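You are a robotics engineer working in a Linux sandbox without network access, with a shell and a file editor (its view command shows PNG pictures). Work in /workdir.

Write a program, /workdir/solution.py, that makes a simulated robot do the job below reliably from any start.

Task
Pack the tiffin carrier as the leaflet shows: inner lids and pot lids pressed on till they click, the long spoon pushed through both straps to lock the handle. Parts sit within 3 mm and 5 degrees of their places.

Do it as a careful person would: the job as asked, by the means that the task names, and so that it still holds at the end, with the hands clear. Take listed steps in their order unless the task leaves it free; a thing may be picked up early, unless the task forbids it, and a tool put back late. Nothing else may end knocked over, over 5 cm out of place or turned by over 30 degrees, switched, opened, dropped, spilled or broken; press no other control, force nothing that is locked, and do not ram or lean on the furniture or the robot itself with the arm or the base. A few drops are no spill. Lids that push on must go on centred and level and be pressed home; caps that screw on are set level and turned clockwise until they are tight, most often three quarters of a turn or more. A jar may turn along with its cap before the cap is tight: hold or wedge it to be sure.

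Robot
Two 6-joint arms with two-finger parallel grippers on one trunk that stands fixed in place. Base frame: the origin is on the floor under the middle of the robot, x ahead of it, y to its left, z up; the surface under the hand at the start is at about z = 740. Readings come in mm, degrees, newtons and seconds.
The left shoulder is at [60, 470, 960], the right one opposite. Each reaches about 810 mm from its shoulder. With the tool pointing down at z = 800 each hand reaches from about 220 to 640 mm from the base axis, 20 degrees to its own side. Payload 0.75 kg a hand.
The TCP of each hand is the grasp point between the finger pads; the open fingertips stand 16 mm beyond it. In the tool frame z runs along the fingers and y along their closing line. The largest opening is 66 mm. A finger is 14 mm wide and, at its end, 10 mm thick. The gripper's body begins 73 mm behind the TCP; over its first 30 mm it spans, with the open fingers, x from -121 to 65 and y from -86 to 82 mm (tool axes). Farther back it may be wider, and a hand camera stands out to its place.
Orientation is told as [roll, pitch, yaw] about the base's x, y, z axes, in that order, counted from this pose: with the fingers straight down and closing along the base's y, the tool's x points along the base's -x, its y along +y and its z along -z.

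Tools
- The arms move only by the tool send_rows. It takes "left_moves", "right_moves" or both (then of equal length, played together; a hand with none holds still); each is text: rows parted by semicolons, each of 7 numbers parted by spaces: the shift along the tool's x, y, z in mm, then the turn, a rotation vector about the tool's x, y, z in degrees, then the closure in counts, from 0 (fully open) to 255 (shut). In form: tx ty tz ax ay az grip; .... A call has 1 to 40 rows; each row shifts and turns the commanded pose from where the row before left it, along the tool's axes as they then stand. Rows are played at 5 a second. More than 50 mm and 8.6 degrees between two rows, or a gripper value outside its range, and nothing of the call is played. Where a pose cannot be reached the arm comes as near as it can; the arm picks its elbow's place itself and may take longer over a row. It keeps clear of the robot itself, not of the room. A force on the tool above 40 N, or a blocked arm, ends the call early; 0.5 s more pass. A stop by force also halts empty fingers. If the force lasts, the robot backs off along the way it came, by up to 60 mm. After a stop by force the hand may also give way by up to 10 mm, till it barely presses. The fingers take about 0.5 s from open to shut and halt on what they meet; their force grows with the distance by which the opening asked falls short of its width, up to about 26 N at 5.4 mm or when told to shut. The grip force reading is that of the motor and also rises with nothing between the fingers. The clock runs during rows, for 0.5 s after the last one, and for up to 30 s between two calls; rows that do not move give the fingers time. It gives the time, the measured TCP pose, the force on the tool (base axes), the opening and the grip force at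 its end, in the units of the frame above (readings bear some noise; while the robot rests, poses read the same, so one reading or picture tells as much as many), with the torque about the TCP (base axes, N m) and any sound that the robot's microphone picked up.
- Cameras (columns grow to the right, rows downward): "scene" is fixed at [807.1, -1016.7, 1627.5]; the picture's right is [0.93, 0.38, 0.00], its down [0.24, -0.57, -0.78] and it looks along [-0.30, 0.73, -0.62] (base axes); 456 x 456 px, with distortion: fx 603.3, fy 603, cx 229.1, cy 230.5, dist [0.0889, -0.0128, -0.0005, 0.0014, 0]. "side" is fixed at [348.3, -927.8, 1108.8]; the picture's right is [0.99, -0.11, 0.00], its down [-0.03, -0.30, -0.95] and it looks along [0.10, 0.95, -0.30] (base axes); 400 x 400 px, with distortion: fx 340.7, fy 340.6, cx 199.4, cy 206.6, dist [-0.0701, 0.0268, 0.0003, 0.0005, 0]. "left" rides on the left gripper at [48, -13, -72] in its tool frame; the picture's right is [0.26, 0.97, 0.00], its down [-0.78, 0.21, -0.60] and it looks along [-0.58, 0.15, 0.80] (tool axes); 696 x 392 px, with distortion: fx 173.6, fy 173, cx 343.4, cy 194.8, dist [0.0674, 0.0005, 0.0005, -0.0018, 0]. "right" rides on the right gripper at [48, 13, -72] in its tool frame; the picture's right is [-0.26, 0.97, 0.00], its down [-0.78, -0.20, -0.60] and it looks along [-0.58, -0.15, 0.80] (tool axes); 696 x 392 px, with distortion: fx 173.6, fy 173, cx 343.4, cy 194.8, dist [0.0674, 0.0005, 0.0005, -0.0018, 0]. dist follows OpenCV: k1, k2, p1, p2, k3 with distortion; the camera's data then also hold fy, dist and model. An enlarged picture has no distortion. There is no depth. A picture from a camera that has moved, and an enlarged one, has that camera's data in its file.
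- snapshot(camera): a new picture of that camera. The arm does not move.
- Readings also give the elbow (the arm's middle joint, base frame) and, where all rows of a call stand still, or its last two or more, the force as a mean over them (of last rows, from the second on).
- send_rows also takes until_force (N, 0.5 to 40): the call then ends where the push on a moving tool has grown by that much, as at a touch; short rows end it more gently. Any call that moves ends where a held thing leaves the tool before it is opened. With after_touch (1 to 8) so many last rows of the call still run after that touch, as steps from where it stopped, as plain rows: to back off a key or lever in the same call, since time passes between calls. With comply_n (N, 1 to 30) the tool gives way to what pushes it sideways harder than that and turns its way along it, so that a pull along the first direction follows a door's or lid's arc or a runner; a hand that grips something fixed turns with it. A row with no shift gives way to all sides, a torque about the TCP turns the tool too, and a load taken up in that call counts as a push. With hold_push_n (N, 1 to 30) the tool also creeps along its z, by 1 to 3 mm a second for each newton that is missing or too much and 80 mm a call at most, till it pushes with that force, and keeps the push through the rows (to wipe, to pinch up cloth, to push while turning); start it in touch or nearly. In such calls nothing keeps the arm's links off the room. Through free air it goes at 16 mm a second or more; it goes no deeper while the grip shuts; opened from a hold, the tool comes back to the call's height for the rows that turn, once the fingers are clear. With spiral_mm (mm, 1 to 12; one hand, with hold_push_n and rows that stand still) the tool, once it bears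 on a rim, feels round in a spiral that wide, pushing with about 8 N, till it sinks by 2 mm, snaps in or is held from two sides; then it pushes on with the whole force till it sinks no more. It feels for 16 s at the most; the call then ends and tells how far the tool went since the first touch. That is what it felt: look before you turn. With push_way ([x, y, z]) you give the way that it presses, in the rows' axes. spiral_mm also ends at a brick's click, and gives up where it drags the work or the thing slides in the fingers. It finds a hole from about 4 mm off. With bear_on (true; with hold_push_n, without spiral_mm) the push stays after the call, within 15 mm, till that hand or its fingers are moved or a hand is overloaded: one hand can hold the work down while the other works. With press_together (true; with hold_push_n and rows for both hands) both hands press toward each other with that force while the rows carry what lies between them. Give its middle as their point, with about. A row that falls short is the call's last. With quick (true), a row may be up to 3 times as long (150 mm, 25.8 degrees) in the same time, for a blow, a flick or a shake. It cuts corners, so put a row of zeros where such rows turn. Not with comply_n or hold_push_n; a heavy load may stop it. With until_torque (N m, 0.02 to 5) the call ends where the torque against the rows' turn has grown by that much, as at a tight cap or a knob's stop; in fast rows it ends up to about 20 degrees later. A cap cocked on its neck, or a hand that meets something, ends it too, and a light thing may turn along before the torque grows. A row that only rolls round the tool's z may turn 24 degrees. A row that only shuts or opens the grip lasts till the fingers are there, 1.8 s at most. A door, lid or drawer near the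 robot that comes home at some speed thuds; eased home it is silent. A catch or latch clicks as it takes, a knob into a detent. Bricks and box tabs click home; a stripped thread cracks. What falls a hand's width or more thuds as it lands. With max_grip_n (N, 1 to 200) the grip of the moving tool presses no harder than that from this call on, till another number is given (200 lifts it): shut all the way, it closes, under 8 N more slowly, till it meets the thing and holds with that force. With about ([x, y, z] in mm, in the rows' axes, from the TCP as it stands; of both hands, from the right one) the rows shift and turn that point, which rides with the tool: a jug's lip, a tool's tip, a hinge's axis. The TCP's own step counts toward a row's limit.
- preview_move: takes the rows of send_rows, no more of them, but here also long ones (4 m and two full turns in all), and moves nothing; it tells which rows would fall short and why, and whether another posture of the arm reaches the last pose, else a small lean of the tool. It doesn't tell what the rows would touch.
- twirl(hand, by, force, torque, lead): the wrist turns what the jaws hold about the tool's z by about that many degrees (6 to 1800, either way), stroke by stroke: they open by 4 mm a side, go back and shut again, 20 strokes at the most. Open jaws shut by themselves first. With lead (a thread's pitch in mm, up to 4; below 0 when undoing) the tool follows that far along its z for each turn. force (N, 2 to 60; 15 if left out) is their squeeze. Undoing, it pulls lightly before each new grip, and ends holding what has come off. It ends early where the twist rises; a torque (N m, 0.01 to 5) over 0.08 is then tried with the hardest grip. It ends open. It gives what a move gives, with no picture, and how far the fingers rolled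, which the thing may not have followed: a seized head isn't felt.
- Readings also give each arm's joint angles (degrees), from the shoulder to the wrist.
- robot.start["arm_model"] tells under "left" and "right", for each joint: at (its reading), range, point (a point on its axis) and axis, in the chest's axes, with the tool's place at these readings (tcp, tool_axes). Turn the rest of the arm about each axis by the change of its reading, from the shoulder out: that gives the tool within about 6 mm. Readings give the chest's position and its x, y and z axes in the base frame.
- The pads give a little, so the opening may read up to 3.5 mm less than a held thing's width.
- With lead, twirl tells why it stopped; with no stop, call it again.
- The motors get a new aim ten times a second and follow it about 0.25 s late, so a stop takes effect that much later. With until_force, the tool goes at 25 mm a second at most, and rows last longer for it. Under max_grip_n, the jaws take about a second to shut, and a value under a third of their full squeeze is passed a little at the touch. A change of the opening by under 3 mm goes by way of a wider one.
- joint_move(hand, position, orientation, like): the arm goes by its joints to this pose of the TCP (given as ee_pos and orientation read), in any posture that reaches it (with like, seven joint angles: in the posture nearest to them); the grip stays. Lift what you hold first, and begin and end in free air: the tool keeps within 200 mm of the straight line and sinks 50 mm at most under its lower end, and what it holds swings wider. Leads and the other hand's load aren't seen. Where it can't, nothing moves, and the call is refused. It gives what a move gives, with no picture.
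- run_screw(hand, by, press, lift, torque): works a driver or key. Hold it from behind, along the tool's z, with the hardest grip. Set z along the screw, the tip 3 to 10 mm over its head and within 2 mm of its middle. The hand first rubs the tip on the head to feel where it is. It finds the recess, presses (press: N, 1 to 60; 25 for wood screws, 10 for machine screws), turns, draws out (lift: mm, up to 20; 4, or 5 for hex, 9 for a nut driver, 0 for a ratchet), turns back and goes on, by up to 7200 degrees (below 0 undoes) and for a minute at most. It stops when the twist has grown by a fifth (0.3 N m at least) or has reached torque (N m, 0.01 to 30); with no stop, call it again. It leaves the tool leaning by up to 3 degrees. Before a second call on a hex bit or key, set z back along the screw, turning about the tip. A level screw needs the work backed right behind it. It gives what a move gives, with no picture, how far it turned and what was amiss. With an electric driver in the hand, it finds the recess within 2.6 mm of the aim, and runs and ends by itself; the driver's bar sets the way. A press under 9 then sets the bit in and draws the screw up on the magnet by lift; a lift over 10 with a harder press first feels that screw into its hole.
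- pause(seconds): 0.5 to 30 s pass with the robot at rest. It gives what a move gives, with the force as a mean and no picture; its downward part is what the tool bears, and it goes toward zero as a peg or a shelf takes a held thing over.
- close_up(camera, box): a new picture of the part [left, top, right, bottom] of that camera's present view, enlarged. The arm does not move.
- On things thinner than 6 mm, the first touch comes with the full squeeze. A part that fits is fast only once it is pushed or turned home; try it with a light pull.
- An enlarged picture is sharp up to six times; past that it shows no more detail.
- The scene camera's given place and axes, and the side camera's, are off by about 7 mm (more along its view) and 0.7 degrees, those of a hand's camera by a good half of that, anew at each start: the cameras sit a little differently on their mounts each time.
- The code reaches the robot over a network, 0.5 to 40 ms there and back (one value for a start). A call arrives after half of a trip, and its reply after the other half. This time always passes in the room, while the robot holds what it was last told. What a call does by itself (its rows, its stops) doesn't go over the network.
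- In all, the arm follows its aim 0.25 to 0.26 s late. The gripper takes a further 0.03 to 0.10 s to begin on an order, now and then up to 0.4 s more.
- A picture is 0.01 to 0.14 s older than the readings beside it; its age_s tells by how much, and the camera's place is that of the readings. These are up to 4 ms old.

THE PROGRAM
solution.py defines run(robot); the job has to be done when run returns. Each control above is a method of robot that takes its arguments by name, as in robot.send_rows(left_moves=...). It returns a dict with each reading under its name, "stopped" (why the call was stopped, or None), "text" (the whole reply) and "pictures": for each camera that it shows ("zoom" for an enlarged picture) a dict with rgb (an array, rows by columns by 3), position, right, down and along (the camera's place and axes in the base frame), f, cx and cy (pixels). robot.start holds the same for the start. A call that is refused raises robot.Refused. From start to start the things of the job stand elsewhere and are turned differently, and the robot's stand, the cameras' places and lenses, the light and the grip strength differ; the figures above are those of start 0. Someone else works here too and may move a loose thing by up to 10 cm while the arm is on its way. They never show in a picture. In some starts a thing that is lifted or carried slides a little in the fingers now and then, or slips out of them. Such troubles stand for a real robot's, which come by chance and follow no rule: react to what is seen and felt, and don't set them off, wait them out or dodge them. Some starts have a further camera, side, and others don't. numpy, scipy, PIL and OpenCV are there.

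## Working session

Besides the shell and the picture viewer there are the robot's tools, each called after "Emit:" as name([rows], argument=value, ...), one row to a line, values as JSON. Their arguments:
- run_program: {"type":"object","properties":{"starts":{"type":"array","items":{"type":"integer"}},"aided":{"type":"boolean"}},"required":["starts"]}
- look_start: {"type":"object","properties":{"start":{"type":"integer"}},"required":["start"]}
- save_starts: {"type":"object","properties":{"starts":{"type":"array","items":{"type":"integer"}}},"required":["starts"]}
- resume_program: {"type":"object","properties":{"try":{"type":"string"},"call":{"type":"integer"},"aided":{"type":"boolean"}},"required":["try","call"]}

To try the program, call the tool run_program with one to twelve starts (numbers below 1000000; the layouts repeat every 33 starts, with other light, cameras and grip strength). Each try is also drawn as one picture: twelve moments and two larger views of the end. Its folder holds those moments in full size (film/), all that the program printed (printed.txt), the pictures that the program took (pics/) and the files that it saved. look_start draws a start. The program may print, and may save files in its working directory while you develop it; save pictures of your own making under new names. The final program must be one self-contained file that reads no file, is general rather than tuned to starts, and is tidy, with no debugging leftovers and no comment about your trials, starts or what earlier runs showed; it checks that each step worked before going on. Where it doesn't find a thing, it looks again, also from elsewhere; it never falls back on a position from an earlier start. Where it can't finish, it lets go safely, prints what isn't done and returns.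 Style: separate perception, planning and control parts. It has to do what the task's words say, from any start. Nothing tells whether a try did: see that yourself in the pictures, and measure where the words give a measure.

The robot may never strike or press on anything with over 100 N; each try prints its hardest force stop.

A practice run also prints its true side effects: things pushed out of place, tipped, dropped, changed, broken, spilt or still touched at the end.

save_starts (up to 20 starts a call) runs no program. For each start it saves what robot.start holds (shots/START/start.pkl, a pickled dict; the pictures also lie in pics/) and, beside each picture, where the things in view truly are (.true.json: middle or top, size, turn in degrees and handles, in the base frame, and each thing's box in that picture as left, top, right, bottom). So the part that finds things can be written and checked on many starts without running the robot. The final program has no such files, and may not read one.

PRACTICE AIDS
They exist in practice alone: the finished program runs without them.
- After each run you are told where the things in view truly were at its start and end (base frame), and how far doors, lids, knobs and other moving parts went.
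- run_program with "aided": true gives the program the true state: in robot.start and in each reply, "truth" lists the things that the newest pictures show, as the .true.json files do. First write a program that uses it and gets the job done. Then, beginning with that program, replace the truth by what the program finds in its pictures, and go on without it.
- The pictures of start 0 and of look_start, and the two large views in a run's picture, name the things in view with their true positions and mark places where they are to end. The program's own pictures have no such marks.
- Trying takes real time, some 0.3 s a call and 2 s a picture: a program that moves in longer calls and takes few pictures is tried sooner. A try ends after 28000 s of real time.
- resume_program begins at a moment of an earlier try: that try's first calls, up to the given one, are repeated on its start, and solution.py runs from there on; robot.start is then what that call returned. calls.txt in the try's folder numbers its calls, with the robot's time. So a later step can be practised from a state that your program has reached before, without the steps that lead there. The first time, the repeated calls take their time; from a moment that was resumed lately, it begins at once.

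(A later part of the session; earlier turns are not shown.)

View /tmp/m.png

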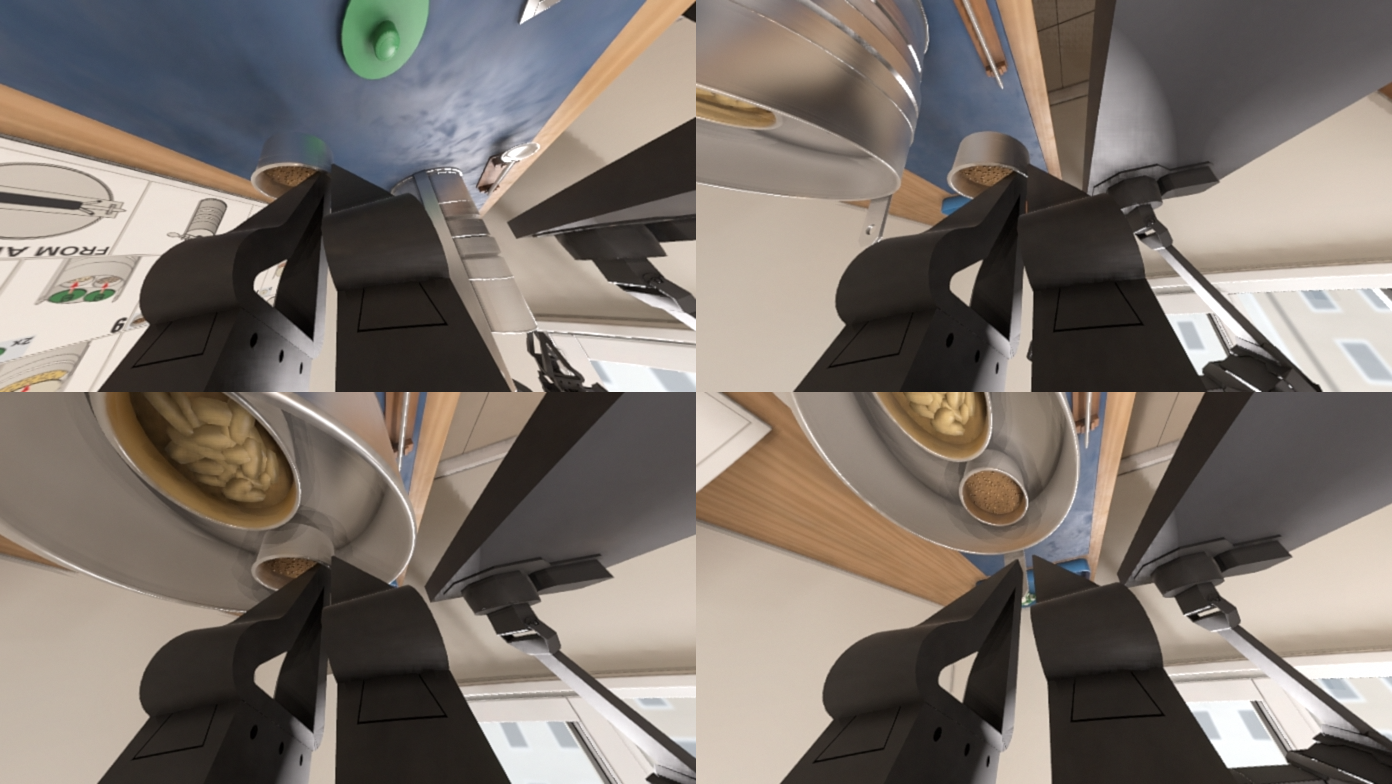

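```bash
cd /workdir && ls src dev runs && wc -l src/* dev/*
```

```text
dev:
c1.py
c2.py
calib.pkl
e1.py
e2.py
e3.py
e4.py
e5.py
e6.py
e7.py
e8.py
fit0.py
fric.py
fric2.py
kin0.py
lag.py
lag2.py
layouts.py
mont.py
plan_test.py
rect.py
tab.py
truthworld.py
xlib.py

runs:
003_start8
004_start0
005_start0
005_start23
006_start0
006_start17
006_start6
007_start0
008_start0
008_start6
009_start0
010_start0
011_start0
011_start17
011_start6
012_start0

src:
a_geometry.py
b_things.py
d_planning.py
   187 src/a_geometry.py
   204 src/b_things.py
   206 src/d_planning.py
   104 dev/c1.py
    82 dev/c2.py
  2800 dev/calib.pkl
    19 dev/e1.py
    21 dev/e2.py
    31 dev/e3.py
    35 dev/e4.py
    33 dev/e5.py
    18 dev/e6.py
    58 dev/e7.py
    20 dev/e8.py
   100 dev/fit0.py
    29 dev/fric.py
    22 dev/fric2.py
    37 dev/kin0.py
    22 dev/lag.py
    12 dev/lag2.py
    19 dev/layouts.py
    12 dev/mont.py
    22 dev/plan_test.py
    34 dev/rect.py
    12 dev/tab.py
    15 dev/truthworld.py
    46 dev/xlib.py
  4200 total
```

```bash
cd /workdir && cat src/a_geometry.py src/b_things.py
```

```text
"""Pack the tiffin carrier in the order that its leaflet shows.

The file has five parts: geometry, the models of the things, perception (poses from the hand
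cameras), planning (grasps and clear paths), and control (the arms and the job itself).
Lengths are in mm and angles in radians unless a name says degrees; poses are 4 x 4 matrices.
"""
import itertools
from dataclasses import dataclass, field
from functools import lru_cache

import cv2
import numpy as np
from numpy import degrees as deg, radians as rad
from numpy.linalg import norm
from scipy.optimize import least_squares
from scipy.spatial import ConvexHull
from scipy.spatial.transform import Rotation


# ======================================================================================
# Geometry and arm kinematics
# ======================================================================================

def pose(rotation=np.eye(3), place=(0, 0, 0)):
    T = np.eye(4)
    T[:3, :3], T[:3, 3] = rotation, place
    return T


def shift(x=0.0, y=0.0, z=0.0):
    return pose(place=(x, y, z))


def turn(axis, angle):
    """Turn(s) about the axis 'x', 'y' or 'z'; the angle may be an array."""
    i, j = {"x": (1, 2), "y": (2, 0), "z": (0, 1)}[axis]
    T = np.tile(np.eye(4), np.shape(angle) + (1, 1))
    T[..., i, i] = T[..., j, j] = np.cos(angle)
    T[..., j, i] = np.sin(angle)
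    T[..., i, j] = -np.sin(angle)
    return T


def twist(step):
    """The pose of a shift step[:3] with a rotation vector step[3:]."""
    return pose(cv2.Rodrigues(np.array(step[3:], float))[0], step[:3])


def untwist(T):
    return np.r_[T[:3, 3], Rotation.from_matrix(T[:3, :3]).as_rotvec()]


def inv(T):
    return pose(T[:3, :3].T, -T[:3, :3].T @ T[:3, 3])


def apply(T, points):
    return np.asarray(points) @ T[:3, :3].T + T[:3, 3]


def unit(v):
    return v / (norm(v, axis=-1, keepdims=True) + 1e-12)


def wrap(angle):
    return (angle + np.pi) % (2 * np.pi) - np.pi


def yaw_of(T):
    return np.arctan2(T[1, 0], T[0, 0])


def lean_of(T):
    """The angle between a pose's z and the vertical."""
    return np.arccos(np.clip(T[2, 2], -1, 1))


def upright(T):
    return shift(*T[:3, 3]) @ turn("z", yaw_of(T))


def at(T, place):
    """The pose T with its origin put at another place."""
    return pose(T[:3, :3], place)


DOWN = np.diag([-1.0, 1.0, -1.0, 1.0])
SHOULDER = {"left": np.array([60.0, 470.0, 960.0]), "right": np.array([60.0, -470.0, 960.0])}
UPPER_ARM, UPPER_ARM_BEND, FOREARM, HAND = np.hypot(300, 60), np.arctan2(60, 300), 300.0, 200.0
FINGERTIP = 16.0


def tool(heading, tilt, lean=0.0):
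    """A tool pointing down, tilted ahead about its closing line and leaned sideways."""
    return turn("z", heading) @ turn("x", lean) @ turn("y", -tilt) @ DOWN


def elbow_of(side, q):
    q = np.asarray(q)
    upper = turn("z", q[..., 0]) @ turn("y", q[..., 1] + UPPER_ARM_BEND)
    return SHOULDER[side] + UPPER_ARM * upper[..., :3, 2]


def forward(side, q):
    """Tool pose(s) of joint angles."""
    q = np.asarray(q)
    forearm = turn("z", q[..., 0]) @ turn("y", q[..., 1] + q[..., 2])
    T = forearm @ turn("z", q[..., 3]) @ turn("y", q[..., 4]) @ turn("z", q[..., 5])
    T[..., :3, 3] = elbow_of(side, q) + FOREARM * forearm[..., :3, 2] + HAND * T[..., :3, 2]
    return T


def wrist_of(T):
    return T[..., :3, 3] - HAND * T[..., :3, 2]


def inverse(side, T):
    """Joint angles (elbow up) of tool pose(s); the arm stretches towards what is too far."""
    w = wrist_of(T) - SHOULDER[side]
    d = norm(w, axis=-1)
    raised = np.arccos(np.clip((UPPER_ARM**2 + d**2 - FOREARM**2) / (2 * UPPER_ARM * d), -1, 1))
    bent = np.arccos(np.clip((d**2 - UPPER_ARM**2 - FOREARM**2) / (2 * UPPER_ARM * FOREARM), -1, 1))
    q0 = np.arctan2(w[..., 1], w[..., 0])
    q1 = np.arctan2(np.hypot(w[..., 0], w[..., 1]), w[..., 2]) - raised - UPPER_ARM_BEND
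    q2 = bent + UPPER_ARM_BEND
    M = np.swapaxes(turn("z", q0) @ turn("y", q1 + q2), -1, -2) @ T
    return np.stack([q0, q1, q2, np.arctan2(M[..., 1, 2], M[..., 0, 2]),
                     np.arccos(np.clip(M[..., 2, 2], -1, 1)),
                     np.arctan2(M[..., 2, 1], -M[..., 2, 0])], -1)


def blend(A, B, fractions):
    """Poses on the straight way from A to B."""
    f = np.asarray(fractions, float)[:, None]
    w = Rotation.from_matrix(B[:3, :3] @ A[:3, :3].T).as_rotvec()
    T = np.tile(np.eye(4), (len(f), 1, 1))
    T[:, :3, :3] = Rotation.from_rotvec(f * w).as_matrix() @ A[:3, :3]
    T[:, :3, 3] = A[:3, 3] + f * (B[:3, 3] - A[:3, 3])
    return T


def separation(A, B):
    """Distance and angle between two poses."""
    cosine = (np.trace(A[:3, :3].T @ B[:3, :3]) - 1) / 2
    return norm(A[:3, 3] - B[:3, 3]), np.arccos(np.clip(cosine, -1, 1))


def densify(poses, step, angle):
    """The poses with others between them, no more than step and angle apart."""
    out = [poses[0][None]]
    for A, B in zip(poses[:-1], poses[1:]):
        d, a = separation(A, B)
        n = int(max(1, np.ceil(d / step), np.ceil(a / angle)))
        out.append(blend(A, B, np.arange(1, n + 1) / n))
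    return np.concatenate(out)


def ring(radius, z, count):
    a = (np.arange(count) + 0.5) * 2 * np.pi / count
    return np.stack([radius * np.cos(a), radius * np.sin(a), np.full(count, float(z))], 1)


def box(xs, ys, zs):
    return np.array(list(itertools.product(xs, ys, zs)), float)


class Hull:
    """A convex body."""

    def __init__(self, corners):
        hull = ConvexHull(np.asarray(corners, float))
        self.corners = hull.points[hull.vertices]
        self.planes = np.unique(hull.equations.round(4), axis=0).astype(np.float32)

    def distance(self, points):
        """A lower bound of the points' distances; below zero inside."""
        return (points @ self.planes[:, :3].T + self.planes[:, 3]).max(-1)

    def hides(self, eye, points):
        """Which points have the body between them and the eye."""
        at_eye = self.planes[:, :3] @ eye + self.planes[:, 3]
        rate = (points - eye) @ self.planes[:, :3].T
        with np.errstate(divide="ignore", invalid="ignore"):
            crossing = -at_eye / rate
        enter = np.where(rate < 0, crossing, 0).max(1)
        leave = np.where(rate >= 0, crossing, 1).min(1)
        return np.maximum(enter, 0) < np.minimum(leave, 1)


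# ======================================================================================
# The things: sizes, bodies and grasps
# ======================================================================================
# A round thing has its origin under its middle. The frame's, the handle's and the spoon's x
# runs along the line through the two straps, towards the spoon's bowl.

BOARD_TOP, TABLE_TOP = 750.0, 740.0
BOARD_HALF = np.array([430.0, 175.0])
STRAP_AT, STRAP_HALF, STRAP_TOP, STRAP_HOLE = 61.5, 9.0, 250.0, 236.0
FRAME_FLOOR, TIER_PITCH, TIER_HEIGHT, TIER_FLOOR, TIER_LEDGE = 4.0, 49.0, 54.0, 5.0, 31.0
POT_AT, POT_HEIGHT, POT_PLUG = 26.7, 25.0, 3.0
LID_PLUG, LID_HEIGHT = 4.0, 28.0
HANDLE_GRIP = 46.0
SPOON_TIP, SPOON_BOWL, SPOON_HOME = -100.0, 78.0, 22.0


def lathe(profile, spacing=7.0):
    """Points on the surface that a profile of (radius, z) sweeps about z."""
    points = []
    for a, b in zip(np.array(profile[:-1], float), np.array(profile[1:], float)):
        for f in np.linspace(0, 1, int(norm(b - a) / (1.6 * spacing)) + 2):
            r, z = a + f * (b - a)
            points.append(ring(r, z, int(2 * np.pi * r / spacing) + 4))
    return np.unique(np.concatenate(points).round(2), axis=0)


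def span(a, b, spacing=6.0):
    return np.linspace(a, b, int(abs(b - a) / spacing) + 2)


def drum(*levels):
    """The convex body through circles of (radius, z)."""
    return Hull(np.concatenate([ring(r, z, 20) for r, z in levels]))


@dataclass(eq=False)
class Grasp:
    """The tool's pose in the thing's axes, and the openings before, in and after the hold."""
    pose: np.ndarray
    open_to: float
    width: float
    free_at: float
    cost: float = 0.0


def fingertips_at(place, tilt, heading=0.0, lean=0.0):
    """The tool pose whose fingertips' lowest corner is level with the place."""
    return shift(*place) @ shift(z=6 * abs(np.sin(tilt))) @ tool(heading, tilt, lean) @ shift(z=-FINGERTIP)


TILTS = rad([-30, -15, 0, 10, 20, 30, 40, 50, 58])


def tilt_cost(tilt):
    return 2.5 * tilt**2 - 3.0 * min(tilt, 0)


def rim_grasps(radius, z, open_to, free_at):
    return [Grasp(fingertips_at((radius, 0, z), tilt, heading), open_to, 3.0, free_at, tilt_cost(tilt))
            for tilt in TILTS for heading in rad([90, -90])]


def middle_grasps(z, width, open_to, free_at, reach=5.0):
    """Grasps across a round thing's axis, which crosses the pads `reach` behind their tips."""
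    return [Grasp(shift(x=reach * np.sin(tilt)) @ fingertips_at((0, 0, z), tilt), open_to, width, free_at,
                  tilt_cost(tilt)) for tilt in TILTS]


def bar_grasps(place, width, open_to, free_at, leans):
    return [Grasp(shift(*place) @ tool(np.pi, tilt, lean) @ shift(z=-6), open_to, width, free_at,
                  tilt_cost(tilt) + 6 * lean**2)
            for tilt in rad([-30, -15, 0, 10, 20, 30, 40, 50, 60]) for lean in rad(leans)]


@dataclass(eq=False)
class Shape:
    """`turns` is the number of turns about z under which it looks the same (0: all)."""
    cloud: np.ndarray
    hulls: list
    height: float
    radius: float
    grasps: list = field(default_factory=list)
    turns: int = 0

    def symmetries(self):
        count = self.turns or 24
        return turn("z", np.arange(count) * 2 * np.pi / count)


def tier_shape():
    return Shape(lathe([(54, 0), (58, 5), (58, 54)]), [drum((54, 0), (58.5, 5), (58.5, 54))], 54, 58.5,
                 rim_grasps(57.0, 38.0, 22, 14))


def knob_lid_shape(radius, rim_top, dome_top, knob, top):
    cloud = lathe([(radius, 0), (radius, rim_top), (knob, dome_top), (knob, top), (0, top)])
    hulls = [drum((radius, 0), (radius, rim_top), (knob, dome_top)), drum((knob, dome_top), (knob, top))]
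    return Shape(cloud, hulls, top, radius, middle_grasps(dome_top + 2.5, 2 * knob, 2 * knob + 20, 2 * knob + 10))


def pot_shape():
    return Shape(lathe([(22.2, 0), (24.5, 25)], 5), [drum((22.2, 0), (24.5, 25))], 25, 24.5,
                 rim_grasps(23.0, 15.0, 16, 9))


def frame_shape():
    straps = [box(x + np.array([-1.5, 1.5]), [-9, 0, 9], span(7, STRAP_TOP)) for x in (-STRAP_AT, STRAP_AT)]
    hulls = [Hull(box([x - 1.5, x + 1.5], [-9, 9], [0, STRAP_TOP])) for x in (-STRAP_AT, STRAP_AT)]
    return Shape(np.concatenate(straps + [lathe([(61, 3), (58, 7)])]), hulls, STRAP_TOP, 63, turns=2)


def handle_shape():
    cloud = np.concatenate([box(span(-71, 71), [-16, 0, 16], [3]), box([-46, 46], [-13, 13], span(3, 36)),
                            box(span(-38, 38), [-7, 7], [40, 53])])
    hulls = [Hull(box([-71, 71], [-16, 16], [0, 3])), Hull(box([-33, 33], [-8, 8], [38, 54]))]
    return Shape(cloud, hulls, 54, 73, bar_grasps((0, 0, HANDLE_GRIP), 16, 40, 28, [-30, -15, 0, 15, 30]), turns=2)


def spoon_shape():
    bowl = ring(1, 0, 20) * [22, 15, 0] + [SPOON_BOWL, 0, 0]
    cloud = np.concatenate([box(span(SPOON_TIP, 56), [-3, 3], [3]), bowl])
    hulls = [Hull(box([SPOON_TIP, 56], [-3, 3], [-3, 3])), Hull(np.r_[bowl, [[SPOON_BOWL, 0, -6]]])]
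    return Shape(cloud, hulls, 6, 100, bar_grasps((SPOON_BOWL, 0, 0), 30, 50, 42, [0]), turns=1)


def rest_shape():
    cloud = np.concatenate([box(span(-66, 66), [-17, 0, 17], [4]), box([-64, -56, 56, 64], span(-15, 15), [20])])
    return Shape(cloud, [Hull(box([-66, 66], [-17, 17], [0, 4]))], 20, 68, turns=2)


SHAPES = {
    "frame": frame_shape(), "tier": tier_shape(), "pot": pot_shape(), "handle": handle_shape(),
    "inner lid": knob_lid_shape(53.5, 2, 2, 8, 17), "pot lid": knob_lid_shape(24.5, 6, 6, 7, 20),
    "carrier lid": knob_lid_shape(58, 6.5, 13.5, 14, LID_HEIGHT), "spoon": spoon_shape(), "rest": rest_shape(),
}


@dataclass(eq=False)
class Thing:
    name: str
    kind: str
    pose: np.ndarray
    packed: bool = False

    @property
    def shape(self):
        return SHAPES[self.kind]

    @property
    def place(self):
        return self.pose[:3, 3]

    def cloud(self):
        return apply(self.pose, self.shape.cloud)


@dataclass
class Step:
    """One step of the leaflet: a thing and its seat in the frame's axes."""
    name: str
    kind: str
    seat: np.ndarray
    clicks: bool = False


def leaflet():
    rice, dal, rasam, empty = FRAME_FLOOR + TIER_PITCH * np.arange(4)
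    pots = empty + TIER_FLOOR
    pot_lids = pots + POT_HEIGHT - POT_PLUG
    lid = empty + TIER_HEIGHT - LID_PLUG
    return [
        Step("rice tier", "tier", shift(z=rice)),
        Step("dal tier", "tier", shift(z=dal)),
        Step("dal tier's inner lid", "inner lid", shift(z=dal + TIER_LEDGE), clicks=True),
        Step("rasam tier", "tier", shift(z=rasam)),
        Step("rasam tier's inner lid", "inner lid", shift(z=rasam + TIER_LEDGE), clicks=True),
        Step("empty tier", "tier", shift(z=empty)),
        Step("cashew pot", "pot", shift(POT_AT, 0, pots)),
        Step("spice pot", "pot", shift(-POT_AT, 0, pots)),
        Step("cashew pot's lid", "pot lid", shift(POT_AT, 0, pot_lids), clicks=True),
        Step("spice pot's lid", "pot lid", shift(-POT_AT, 0, pot_lids), clicks=True),
        Step("carrier lid", "carrier lid", shift(z=lid)),
        Step("handle", "handle", shift(z=lid + LID_HEIGHT)),
        Step("spoon", "spoon", shift(SPOON_HOME, 0, STRAP_HOLE)),
    ]


@lru_cache(maxsize=None)
def finger_hulls(opening):
    """The two fingers, in the tool's axes."""
    levels = [(FINGERTIP, 6, 0, 3), (0, 11, 0, 10), (-30, 22, 3, 21), (-50, 30, 5, 27), (-73, 26, 5, 28)]
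    corners = np.concatenate([box([-w, w], [opening / 2 + a, opening / 2 + b], [z]) for z, w, a, b in levels])
    return [Hull(corners), Hull(corners * [1, -1, 1])]


@lru_cache(maxsize=None)
def body_hulls(side):
    """The gripper's rail, motor and two cameras, in the tool's axes."""
    camera_y = 13 if side == "right" else -13
    return [Hull(box([-36, 30], [-79, 79], [-100, -73])), Hull(box([-40, 24], [-30, 30], [-200, -100])),
            Hull(box([-120, -38], [-27, 27], [-146, -97])),
            Hull(box([20, 66], [camera_y - 15, camera_y + 15], [-98, -70]))]
```

```bash
cd /workdir && cat src/d_planning.py dev/truthworld.py dev/c2.py dev/e7.py
```

```text
# ======================================================================================
# Planning
# ======================================================================================

JOINT_LOW = rad([-120, -95, 36, -120, 18, -163])
JOINT_HIGH = rad([120, 67, 165, 120, 118, 163])
AMPLE = 14.0
UNREACHABLE = -99.0


def joint_margin(side, poses):
    """How far inside their limits the joints stay, in degrees."""
    q = inverse(side, poses)
    return deg(np.minimum(q - JOINT_LOW, JOINT_HIGH - q)).min(-1)


def nearest_to_hulls(poses, cloud, hulls):
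    """For each pose of the hulls, the distance to the cloud, up to AMPLE."""
    nearest = np.full(len(poses), AMPLE)
    corners = np.concatenate([hull.corners for hull in hulls])
    low, high = corners.min(0) - AMPLE, corners.max(0) + AMPLE
    middles = poses[:, :3, :3] @ ((low + high) / 2) + poses[:, :3, 3]
    reach = norm(high - low) / 2
    cloud = cloud[((cloud > middles.min(0) - reach) & (cloud < middles.max(0) + reach)).all(1)]
    local = (cloud.astype(np.float32) - poses[:, None, :3, 3].astype(np.float32)) @ poses[:, :3, :3].astype(np.float32)
    which, index = np.nonzero(((local > low) & (local < high)).all(2))
    if len(which):
        np.minimum.at(nearest, which, np.min([hull.distance(local[which, index]) for hull in hulls], axis=0))
    return nearest


def lowest(poses, hulls):
    corners = np.concatenate([hull.corners for hull in hulls])
    return (poses[:, 2, :3] @ corners.T).min(1) + poses[:, 2, 3]


class Room:
    """Answers how much room a hand, and what it holds, has among the things."""

    def __init__(self, things, fixtures, touched=None):
        self.cloud = np.concatenate([thing.cloud() for thing in things if thing is not touched] + [fixtures])
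        self.all = self.cloud if touched is None else np.concatenate([self.cloud, touched.cloud()])
        self.tall = self.cloud[self.cloud[:, 2] > BOARD_TOP + 80][::3]

    def for_hand(self, side, poses, opening):
        """Clearance at each pose; the fingers may touch the thing that is to be touched."""
        room = np.full(len(poses), UNREACHABLE)
        ok = joint_margin(side, poses) > 0
        if ok.any():
            T, fingers, body = poses[ok], finger_hulls(round(opening)), body_hulls(side)
            room[ok] = np.min([nearest_to_hulls(T, self.cloud, fingers), nearest_to_hulls(T, self.all, body),
                               lowest(T, body) - BOARD_TOP, lowest(T, fingers) - TABLE_TOP,
                               self.for_forearm(side, T)], axis=0)
        return room

    def for_forearm(self, side, poses):
        wrist = wrist_of(poses)[:, None]
        along = elbow_of(side, inverse(side, poses))[:, None] - wrist
        f = np.clip(((self.tall - wrist) * along).sum(2) / FOREARM**2, 0, 1)
        return norm(self.tall - wrist - f[..., None] * along, axis=2).min(1) - 45

    def for_thing(self, shape, poses):
        return np.minimum(nearest_to_hulls(poses, self.cloud, shape.hulls), lowest(poses, shape.hulls) - BOARD_TOP)


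def merit(side, room, poses):
    """Rates ways (last axis) by their least clearance and by how easy they are on the arm."""
    q = inverse(side, poses)
    strain = np.maximum(0, 62 - deg(q[..., 2])).max(-1) / 8 + np.maximum(0, 35 - deg(q[..., 4])).max(-1) / 8
    least = room.min(-1)
    return np.where(least > 0, 6 * np.log1p(np.maximum(least, 0)) - strain - 0.4 * q[..., -1, 5]**2, UNREACHABLE)


BACK_OFF = 70.0
ENTRY = 130.0


def approaches(grasped):
    """The tool's way to grasp poses, along its own axis."""
    return grasped[:, None] @ np.array([shift(z=-d) for d in (BACK_OFF, 45, 20, 0)])


def entry_ways(step, frame):
    """The ways of a thing to its seat, as shifts from the seat in the base frame."""
    if step.kind == "spoon":
        return [np.outer([175, 130, 80, 40, 0], frame[:3, 0])]
    above = STRAP_TOP + 25 - step.seat[2, 3]
    if step.kind == "handle":
        return [np.outer([above, above / 2, 0], [0, 0, 1])]
    rise = {"tier": 20, "carrier lid": 18, "inner lid": 38, "pot": 64, "pot lid": 44}[step.kind]
    rise = max(rise, 68 - step.seat[2, 3])
    ways = [np.r_[np.outer([ENTRY, 95, 60, 30, 0], sign * frame[:3, 1]) + [0, 0, rise],
                  np.outer([rise * 0.6, rise * 0.3, 0], [0, 0, 1])] for sign in (-1, 1)]
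    return ways


def shifted(poses, way):
    """Each pose moved by each shift of a way."""
    out = np.repeat(poses[:, None], len(way), axis=1)
    out[..., :3, 3] += way
    return out


def rate_picks(room, side, thing, grasp):
    grasped = thing.pose @ thing.shape.symmetries() @ grasp.pose
    ways = np.concatenate([shifted(grasped, np.outer([60, 30], [0, 0, 1])), approaches(grasped)], axis=1)
    clearance = room.for_hand(side, ways.reshape(-1, 4, 4), grasp.open_to).reshape(ways.shape[:2])
    return grasped, merit(side, clearance, ways)


def rate_places(room, side, shape, seat, hold, opening, way):
    """Rates the turns of a thing on its seat, for a hold (the tool's pose in the thing's axes)."""
    seated = seat @ shape.symmetries() @ hold
    ways = shifted(seated, way)
    clearance = room.for_hand(side, ways.reshape(-1, 4, 4), opening).reshape(ways.shape[:2])
    rating = merit(side, clearance, ways)
    start = room.for_thing(shape, shifted(seat[None], way[:1])[0])[0]
    return seated, rating - (AMPLE - start) / 2


@dataclass
class Plan:
    side: str
    grasp: Grasp
    pick: np.ndarray
    place: np.ndarray
    way: np.ndarray
    rating: float


def plan_transfers(room, thing, seat, ways, sides=("left", "right")):
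    """Plans to take a thing to a seat with one hand, best first."""
    plans = []
    for side, grasp in itertools.product(sides, thing.shape.grasps):
        picks, pick_ratings = rate_picks(room, side, thing, grasp)
        if pick_ratings.max() <= UNREACHABLE:
            continue
        for way in ways:
            places, place_ratings = rate_places(room, side, thing.shape, seat, grasp.pose, grasp.free_at, way)
            swing = np.abs(inverse(side, picks)[:, None, 5] - inverse(side, places)[None, :, 5])
            total = pick_ratings[:, None] + place_ratings - grasp.cost - 0.5 * swing
            i, j = np.unravel_index(total.argmax(), total.shape)
            if min(pick_ratings[i], place_ratings[j]) > UNREACHABLE / 2:
                plans.append(Plan(side, grasp, picks[i], places[j], way, total[i, j]))
    return sorted(plans, key=lambda plan: -plan.rating)


def within_reach(side, T):
    """The pose, drawn in towards the shoulder until the wrist has reach to spare."""
    w = wrist_of(T) - SHOULDER[side]
    spare = np.sqrt(max(570.0**2 - w[2]**2, 0)) - norm(w[:2])
    return shift(*unit(w[:2]) * min(spare, 0)) @ T


def swing(side, A, B, fractions):
    """Orientations from A to B that turn about the vertical the way round that the wrist can."""
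    x, y, z, w = Rotation.from_matrix(B[:3, :3] @ A[:3, :3].T).as_quat()
    change = inverse(side, B) - inverse(side, A)
    expected = change[0] - change[5] - 0.5 * change[3]
    about_vertical = expected + wrap(2 * np.arctan2(z, w) - expected)
    return turn("z", np.asarray(fractions) * about_vertical) @ blend(A, turn("z", -about_vertical) @ B, fractions)


def detour(side, A, B, height, vias):
    """Key poses from A up to a height, past the vias and down to B."""
    places = np.array([[*p[:2], height] for p in [A[:3, 3], *vias, B[:3, 3]]])
    along = np.r_[0, np.cumsum(norm(np.diff(places, axis=0), axis=1) + 1e-3)]
    fractions = np.unique(np.r_[along / along[-1], np.linspace(0, 1, 7)].round(6))
    keys = swing(side, A, B, fractions)
    keys[:, :3, 3] = np.stack([np.interp(fractions * along[-1], along, c) for c in places.T], 1)
    keys = [T if norm(T[:3, 3] - A[:3, 3]) < 1 or norm(T[:3, 3] - B[:3, 3]) < 1 else within_reach(side, T) for T in keys]
    return [A, *keys, B]


def find_route(room, side, A, B, opening, pivot, load=None):
    """A short clear way from A to B, if need be over things or round the pivot.

    `load` is the held thing's shape and its pose in the tool's axes. Gives None if there is no way.
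    """
    def clearance(poses):
        free = room.for_hand(side, poses, opening)
        return free if load is None else np.minimum(free, room.for_thing(load[0], poses @ load[1]))

    needed = min(AMPLE - 2, clearance(np.array([A, B])).min() - 1)
    lowest_height = max(A[2, 3], B[2, 3])
    heights = lowest_height + np.array([0, 25, 60, 110, 170, 240, 310])
    around = [[]] + [[pivot + p] for radius in (170, 240) for p in ring(radius, 0, 12)]

    def length(option):
        places = np.array([p[:2] for p in [A[:3, 3], *option[1], B[:3, 3]]])
        return norm(np.diff(places, axis=0), axis=1).sum() + (2 if load is None else 4) * option[0]

    best, best_room = None, 2.0
    for height, vias in sorted(itertools.product(heights[heights < 1180], around), key=length):
        keys = detour(side, A, B, height, vias)
        poses = densify(keys, 18, rad(5))
        if joint_margin(side, poses[1:-1]).min(initial=1) <= 0:
            continue
        least = clearance(poses[1:-1]).min(initial=AMPLE)
        if least >= needed:
            return keys
        if least > best_room:
            best, best_room = keys, least
    return best
KIND={'carrier frame':'frame','carrier handle':'handle','long spoon':'spoon','spoon rest':'rest','inner lid':'inner lid','pot lid':'pot lid','carrier lid':'carrier lid'}
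NAME={'spice powder pot':'spice pot','carrier frame':'frame','carrier handle':'handle','long spoon':'spoon','spoon rest':'rest'}
def true_pose(t,board):
    n=t['name']; k=KIND.get(n) or n.split()[-1]; c=np.array(t['centre'],float); T=turn('z',rad(t.get('yaw',0)))
    if k=='spoon': return k,shift(*c)@T
    if t.get('tilt'):
        d=(c[:2]-board[:2]); e=np.abs(d)-[175,430]; i=e.argmax(); o=np.zeros(3); o[i]=np.sign(d[i])
        T=twist(np.r_[0,0,0,np.cross([0,0,1],o)*rad(t['tilt'])])@T
    return k,shift(*c)@T@shift(z=-SHAPES[k].height/2)
def true_things(truth):
    b=[t for t in truth if t['name']=='blue board'][0]; board=np.array(b['centre']); out=[]
    for t in truth:
        if t is b or not (t['name'] in KIND or t['name'].split()[-1] in ('tier','pot')): continue
        k,T=true_pose(t,board); out.append(Thing(NAME.get(t['name'],t['name']),k,T))
    return out,shift(*board[:2],750)@turn('z',rad(b['yaw']))
import pickle,time
np.set_printoptions(linewidth=200,suppress=True,precision=1)
TH={'left':([1,-.4,-.3,-2.9,-1.1,-.9],[-7.4,3.7,-3.8]),'right':([.1,.5,-.1,-.8,.3,-3.2],[-1,-.6,.7])}
PLAY=rad([.15,.7,.45,.15,.2,.15])
def counts(w): return int(round(np.interp(w,[0,10,17,33,49,66],[255,220,190,128,64,0])))
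def paced(keys,speed):
    poses=densify(keys,1.5,rad(.4)); d=np.diff(poses[:,:3,3],axis=0)
    a=np.arccos(np.clip((np.einsum('nij,nij->n',poses[1:,:3,:3],poses[:-1,:3,:3])-1)/2,-1,1))
    ds=np.maximum(np.maximum(norm(d,axis=1),a*280),1e-6); s=np.r_[0,np.cumsum(ds)]
    real=np.nonzero(norm(d,axis=1)>.05)[0]; limit=np.full(len(s),float(speed)); limit[[0,-1]]=4
    if len(real)>1:
        kink=norm(np.diff(unit(d[real]),axis=0),axis=1); limit[real[1:]]=np.minimum(limit[real[1:]],np.maximum(4,6/(kink+1e-6)))
    v=np.sqrt((limit[None]**2+2*7*np.abs(s[:,None]-s[None])).min(1)); v=np.minimum(v,speed)
    t=np.r_[0,np.cumsum(ds*2/(v[1:]+v[:-1]))]; n=int(np.ceil(t[-1]-.01)) or 1
    return poses[np.minimum(np.searchsorted(t,np.arange(1,n+1)*t[-1]/n-1e-9),len(t)-1)]
class Link:
    def __init__(s,robot): s.r=robot; s.last=robot.start; s.log=[('start',{},s.slim(robot.start))]; s.truth=robot.start.get('truth')
    def slim(s,r): return {k:({c:{a:b for a,b in p.items() if a!='rgb'} for c,p in v.items()} if k=='pictures' else v) for k,v in r.items()}
    def call(s,name,**kw):
        r=getattr(s.r,name)(**kw); s.log.append((name,kw,s.slim(r)))
        if 'left_ee_pos' in r: s.last=r
        if r.get('truth'): s.truth=r['truth']
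        known=('left','right','chest','t','stopped','text','pictures','truth')
        for line in r['text'].split('\n'):
            if not line.startswith(known) and name=='send_rows': print('  >>',line[:200])
        return r
    def save(s): pickle.dump(s.log,open('log.pkl','wb'))
    def zoom(s,cam,P,k):
        pic=s.r.start['pictures'][cam]
        d=np.array(P)-pic['position']; Rm=np.array([pic['right'],pic['down'],pic['along']])
        K=np.array([[pic['f'],0,pic['cx']],[0,pic['fy'],pic['cy']],[0,0,1]])
        u,v=cv2.projectPoints((Rm@d)[None],np.zeros(3),np.zeros(3),K,np.array(pic['dist']))[0].ravel()
        H,W=pic['rgb'].shape[:2]
        u=np.clip(u,W/k/2,W-W/k/2); v=np.clip(v,H/k/2,H-H/k/2)
        return s.call('close_up',camera=cam,box=[int(u-W/k/2),int(v-H/k/2),int(u+W/k/2),int(v+H/k/2)])
class Arm:
    def __init__(s,link,h):
        s.l=link; s.h=h; s.dq=rad(TH[h][0]); s.base=np.array(TH[h][1],float); s.grip=0
        s.bias=np.zeros(6); s.cmd=s.q
    def read(s,k): return s.l.last[s.h+'_'+k]
    @property
    def q(s): return inverse(s.h,pose(Rotation.from_euler('xyz',s.read('orientation'),degrees=True).as_matrix()@DOWN[:3,:3],s.read('ee_pos')))
    @property
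    def T(s): return shift(*s.base)@forward(s.h,s.q+s.dq)
    def joints(s,T): return inverse(s.h,shift(*-s.base)@T)-s.dq
    def send(s,cmds,**kw):
        rows=[]; A=forward(s.h,s.cmd)
        for c in cmds:
            B=forward(s.h,c); D=untwist(inv(A)@B); A=B
            rows.append(' '.join('%.4f'%v for v in (*D[:3],*deg(D[3:])))+' %d'%s.grip)
        for i in range(0,len(rows),40):
            r=s.l.call('send_rows',**{s.h+'_moves':';'.join(rows[i:i+40])},**kw)
            if r['stopped']:
                s.cmd=s.q+s.bias; print('  stopped:',r['stopped']); return r
        s.cmd=cmds[-1]
        return r
    def move(s,*Ts,speed=32,learn=True,start=None,**kw):
        A=s.T if start is None else start
        Q=s.joints(paced([A,*Ts],speed))
        at=s.joints(A); q0=s.q; lead=np.clip(s.cmd-at-s.bias,-PLAY,PLAY); cmds=[]
        if learn: s.bias=s.cmd-s.q-lead
        for q in Q:
            d=q-at; k=np.clip(np.abs(d)/rad(.12),0,1); lead=lead+k*(np.sign(d)*PLAY-lead); at=q
            cmds.append(q+lead+s.bias)
        r=s.send(cmds,**kw)
        if learn and not r['stopped']:
            moved=np.abs(s.q-q0)>rad(.15); far=np.abs(s.q-q0)>rad(3)
            s.bias+=np.where(far,.8,np.where(moved,.4,.25))*(Q[-1]-s.q)
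        return r
    def err(s,T): return s.T[:3,3]-T[:3,3]
    def go(s,*Ts,tol=1.0,n=5,**kw):
        r=s.move(*Ts,**kw); E=[norm(s.err(Ts[-1]))]
        while E[-1]>tol and len(E)<=n and not r['stopped']:
            r=s.move(Ts[-1]); E.append(norm(s.err(Ts[-1])))
        if tol<3: print('  go',np.array(E),'t %.0f'%r['t'])
        return r
    def glide(s,G,d,hs,**kw):
        for h in hs:
            r=s.move(shift(*d*h)@G,speed=4,**kw)
        return r
    def fingers(s,w,**kw):
        s.grip=counts(w); r=s.send([s.cmd],**kw); return r
def run(robot):
    l=Link(robot); arms={h:Arm(l,h) for h in('left','right')}
    l.call('snapshot',camera='scene')
    things,board=true_things(l.truth); fr=[t for t in things if t.kind=='frame'][0]; fix=box([140],span(-600,600,20),[833])
    def refresh(*ts,cam='scene'):
        l.call('snapshot',camera=cam)
        for t in ts:
            c=[x for x in l.truth if (NAME.get(x['name'],x['name'])==t.name)]
            if not c: print('  unseen',t.name); continue
            x=min(c,key=lambda x:norm(np.array(x['centre'])-t.place)); T=true_pose(dict(x,tilt=0),None)[1]
            if t.shape.turns==0: T=at(upright(t.pose),T[:3,3])
            t.pose=T; t.info='%s tilt %s yaw %s z %s'%((t.place-fr.place).round(1),x.get('tilt'),x.get('yaw'),np.array(x['foot_top_z'])-750)
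    for t in things:
        if t is not fr and norm((t.place-fr.place)[:2])<45: t.packed=True
    park={h:shift(280,s*450,1080)@tool(0,0) for h,s in(('left',1),('right',-1))}
    try:
        for h,a in arms.items(): a.go(shift(z=1080-a.T[2,3])@a.T,park[h],tol=9)
        todo=leaflet()[FIRST:]; tries=0
        while todo and tries<9:
            st=todo[0]; tries+=1
            th=[t for t in things if not t.packed and t.kind==st.kind and (t.name==st.name or 'lid' in st.kind)][0]
            seat=fr.pose@st.seat; room=Room(things,fix,th)
            p=plan_transfers(room,th,seat,entry_ways(st,fr.pose))[0]; a=arms[p.side]; print('==',st.name,p.side,len(l.log))
            o=arms['left' if p.side=='right' else 'right']
            if norm(o.err(park[o.h]))>30: o.go(*find_route(Room(things,fix),o.h,o.T,park[o.h],30,fr.place)[1:],tol=9)
            a.grip=counts(p.grasp.open_to); pre=p.pick@shift(z=-BACK_OFF)
            a.go(*find_route(Room(things,fix),a.h,a.T,pre,p.grasp.open_to,fr.place)[1:],tol=3); l.call('snapshot',camera=a.h)
            a.glide(p.pick,-p.pick[:3,2],(26,20,10,4,0)); print('  grasp err',a.err(p.pick)); a.fingers(0); print('  width',a.read('grip_width'),a.read('grip_force'))
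            hold=inv(th.pose)@a.T; up=shift(z=60)@p.pick
            a.move(shift(z=15)@p.pick,speed=6); print('  w',a.read('grip_width')); a.move(shift(z=35)@p.pick,speed=8); print('  w',a.read('grip_width')); a.move(up,speed=12); th.pose=a.T@inv(hold); refresh(th,cam=a.h); print('  lifted',th.info,'w',a.read('grip_width'),'F',a.read('force'))
            if a.read('grip_width')<1: a.fingers(20); refresh(th); continue
            todo.pop(0)
            ways=shifted(p.place[None],p.way if st.kind!='spoon' else np.outer([175,152,140,100,60,30,20,8,0],fr.pose[:3,0]))[0]
            keys=find_route(room,a.h,a.T,ways[0],p.grasp.width,fr.place,(th.shape,inv(p.grasp.pose)))
            a.go(*keys[1:],speed=24,tol=3); l.call('snapshot',camera=a.h)
            th.pose=a.T@inv(hold); refresh(th,fr); seat=fr.pose@st.seat; goal=ways[-1].copy()
            off=seat[:3,3]+p.way[0]-th.place+a.err(ways[0]); print('  in-hand offset',off,th.info); ways[:,:3,3]+=off; goal=ways[-1]
            if st.kind=='spoon':
                for T in ways[1:]:
                    a.move(T,speed=5); a.move(T); l.call('snapshot',camera=a.h); th.pose=a.T@inv(hold); refresh(th,fr); print('   ',th.info,a.read('force'))
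            else:
                hov=shift(z=(30 if st.kind=='handle' else 16))@goal
                a.move(*ways[1:-2],hov,speed=12); l.call('snapshot',camera=a.h); th.pose=a.T@inv(hold); refresh(th,fr); seat=fr.pose@st.seat
                off=np.r_[(seat[:3,3]-th.place+a.err(hov))[:2],0]; goal=shift(*off)@goal; hs=(27,24,21) if st.kind=='handle' else (13,10,7); hov=shift(z=hs[-1])@goal; print('  hover',th.info,off)
                a.glide(goal,np.array([0,0,1]),hs); prev=hov
                for dz in ((17,13,9) if st.kind=='handle' else ())+(4,1,-2,-5)+((-9,-13,-18,-24) if st.clicks else ()):
                    T=shift(z=dz)@goal; r=a.move(T,speed=3,learn=False,start=prev); prev=T
                    print('   dz',dz,'at',a.err(goal),'F',a.read('force'))
                    if r['stopped'] or r.get('heard'): break
                th.pose=a.T@inv(hold); refresh(th,fr); print('  pressed',th.info)
                if not r['stopped']: a.move(shift(z=0)@goal,speed=6,learn=False,start=prev)
            a.fingers(p.grasp.free_at)
            if st.kind=='spoon': a.go(shift(z=60)@a.T,tol=9)
            else: a.go(shift(z=max(25,p.way[0][2]))@goal,speed=10,tol=9)
            l.call('snapshot',camera=a.h); refresh(th,fr); th.packed=True; print('  placed',th.info,'frame',fr.place,fr.info); l.zoom('side',th.place,5)
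            if st.kind not in('spoon','handle'): a.go(shift(*p.way[0][:2])@a.T,tol=9)
    finally: l.save()
FIRST=7
```

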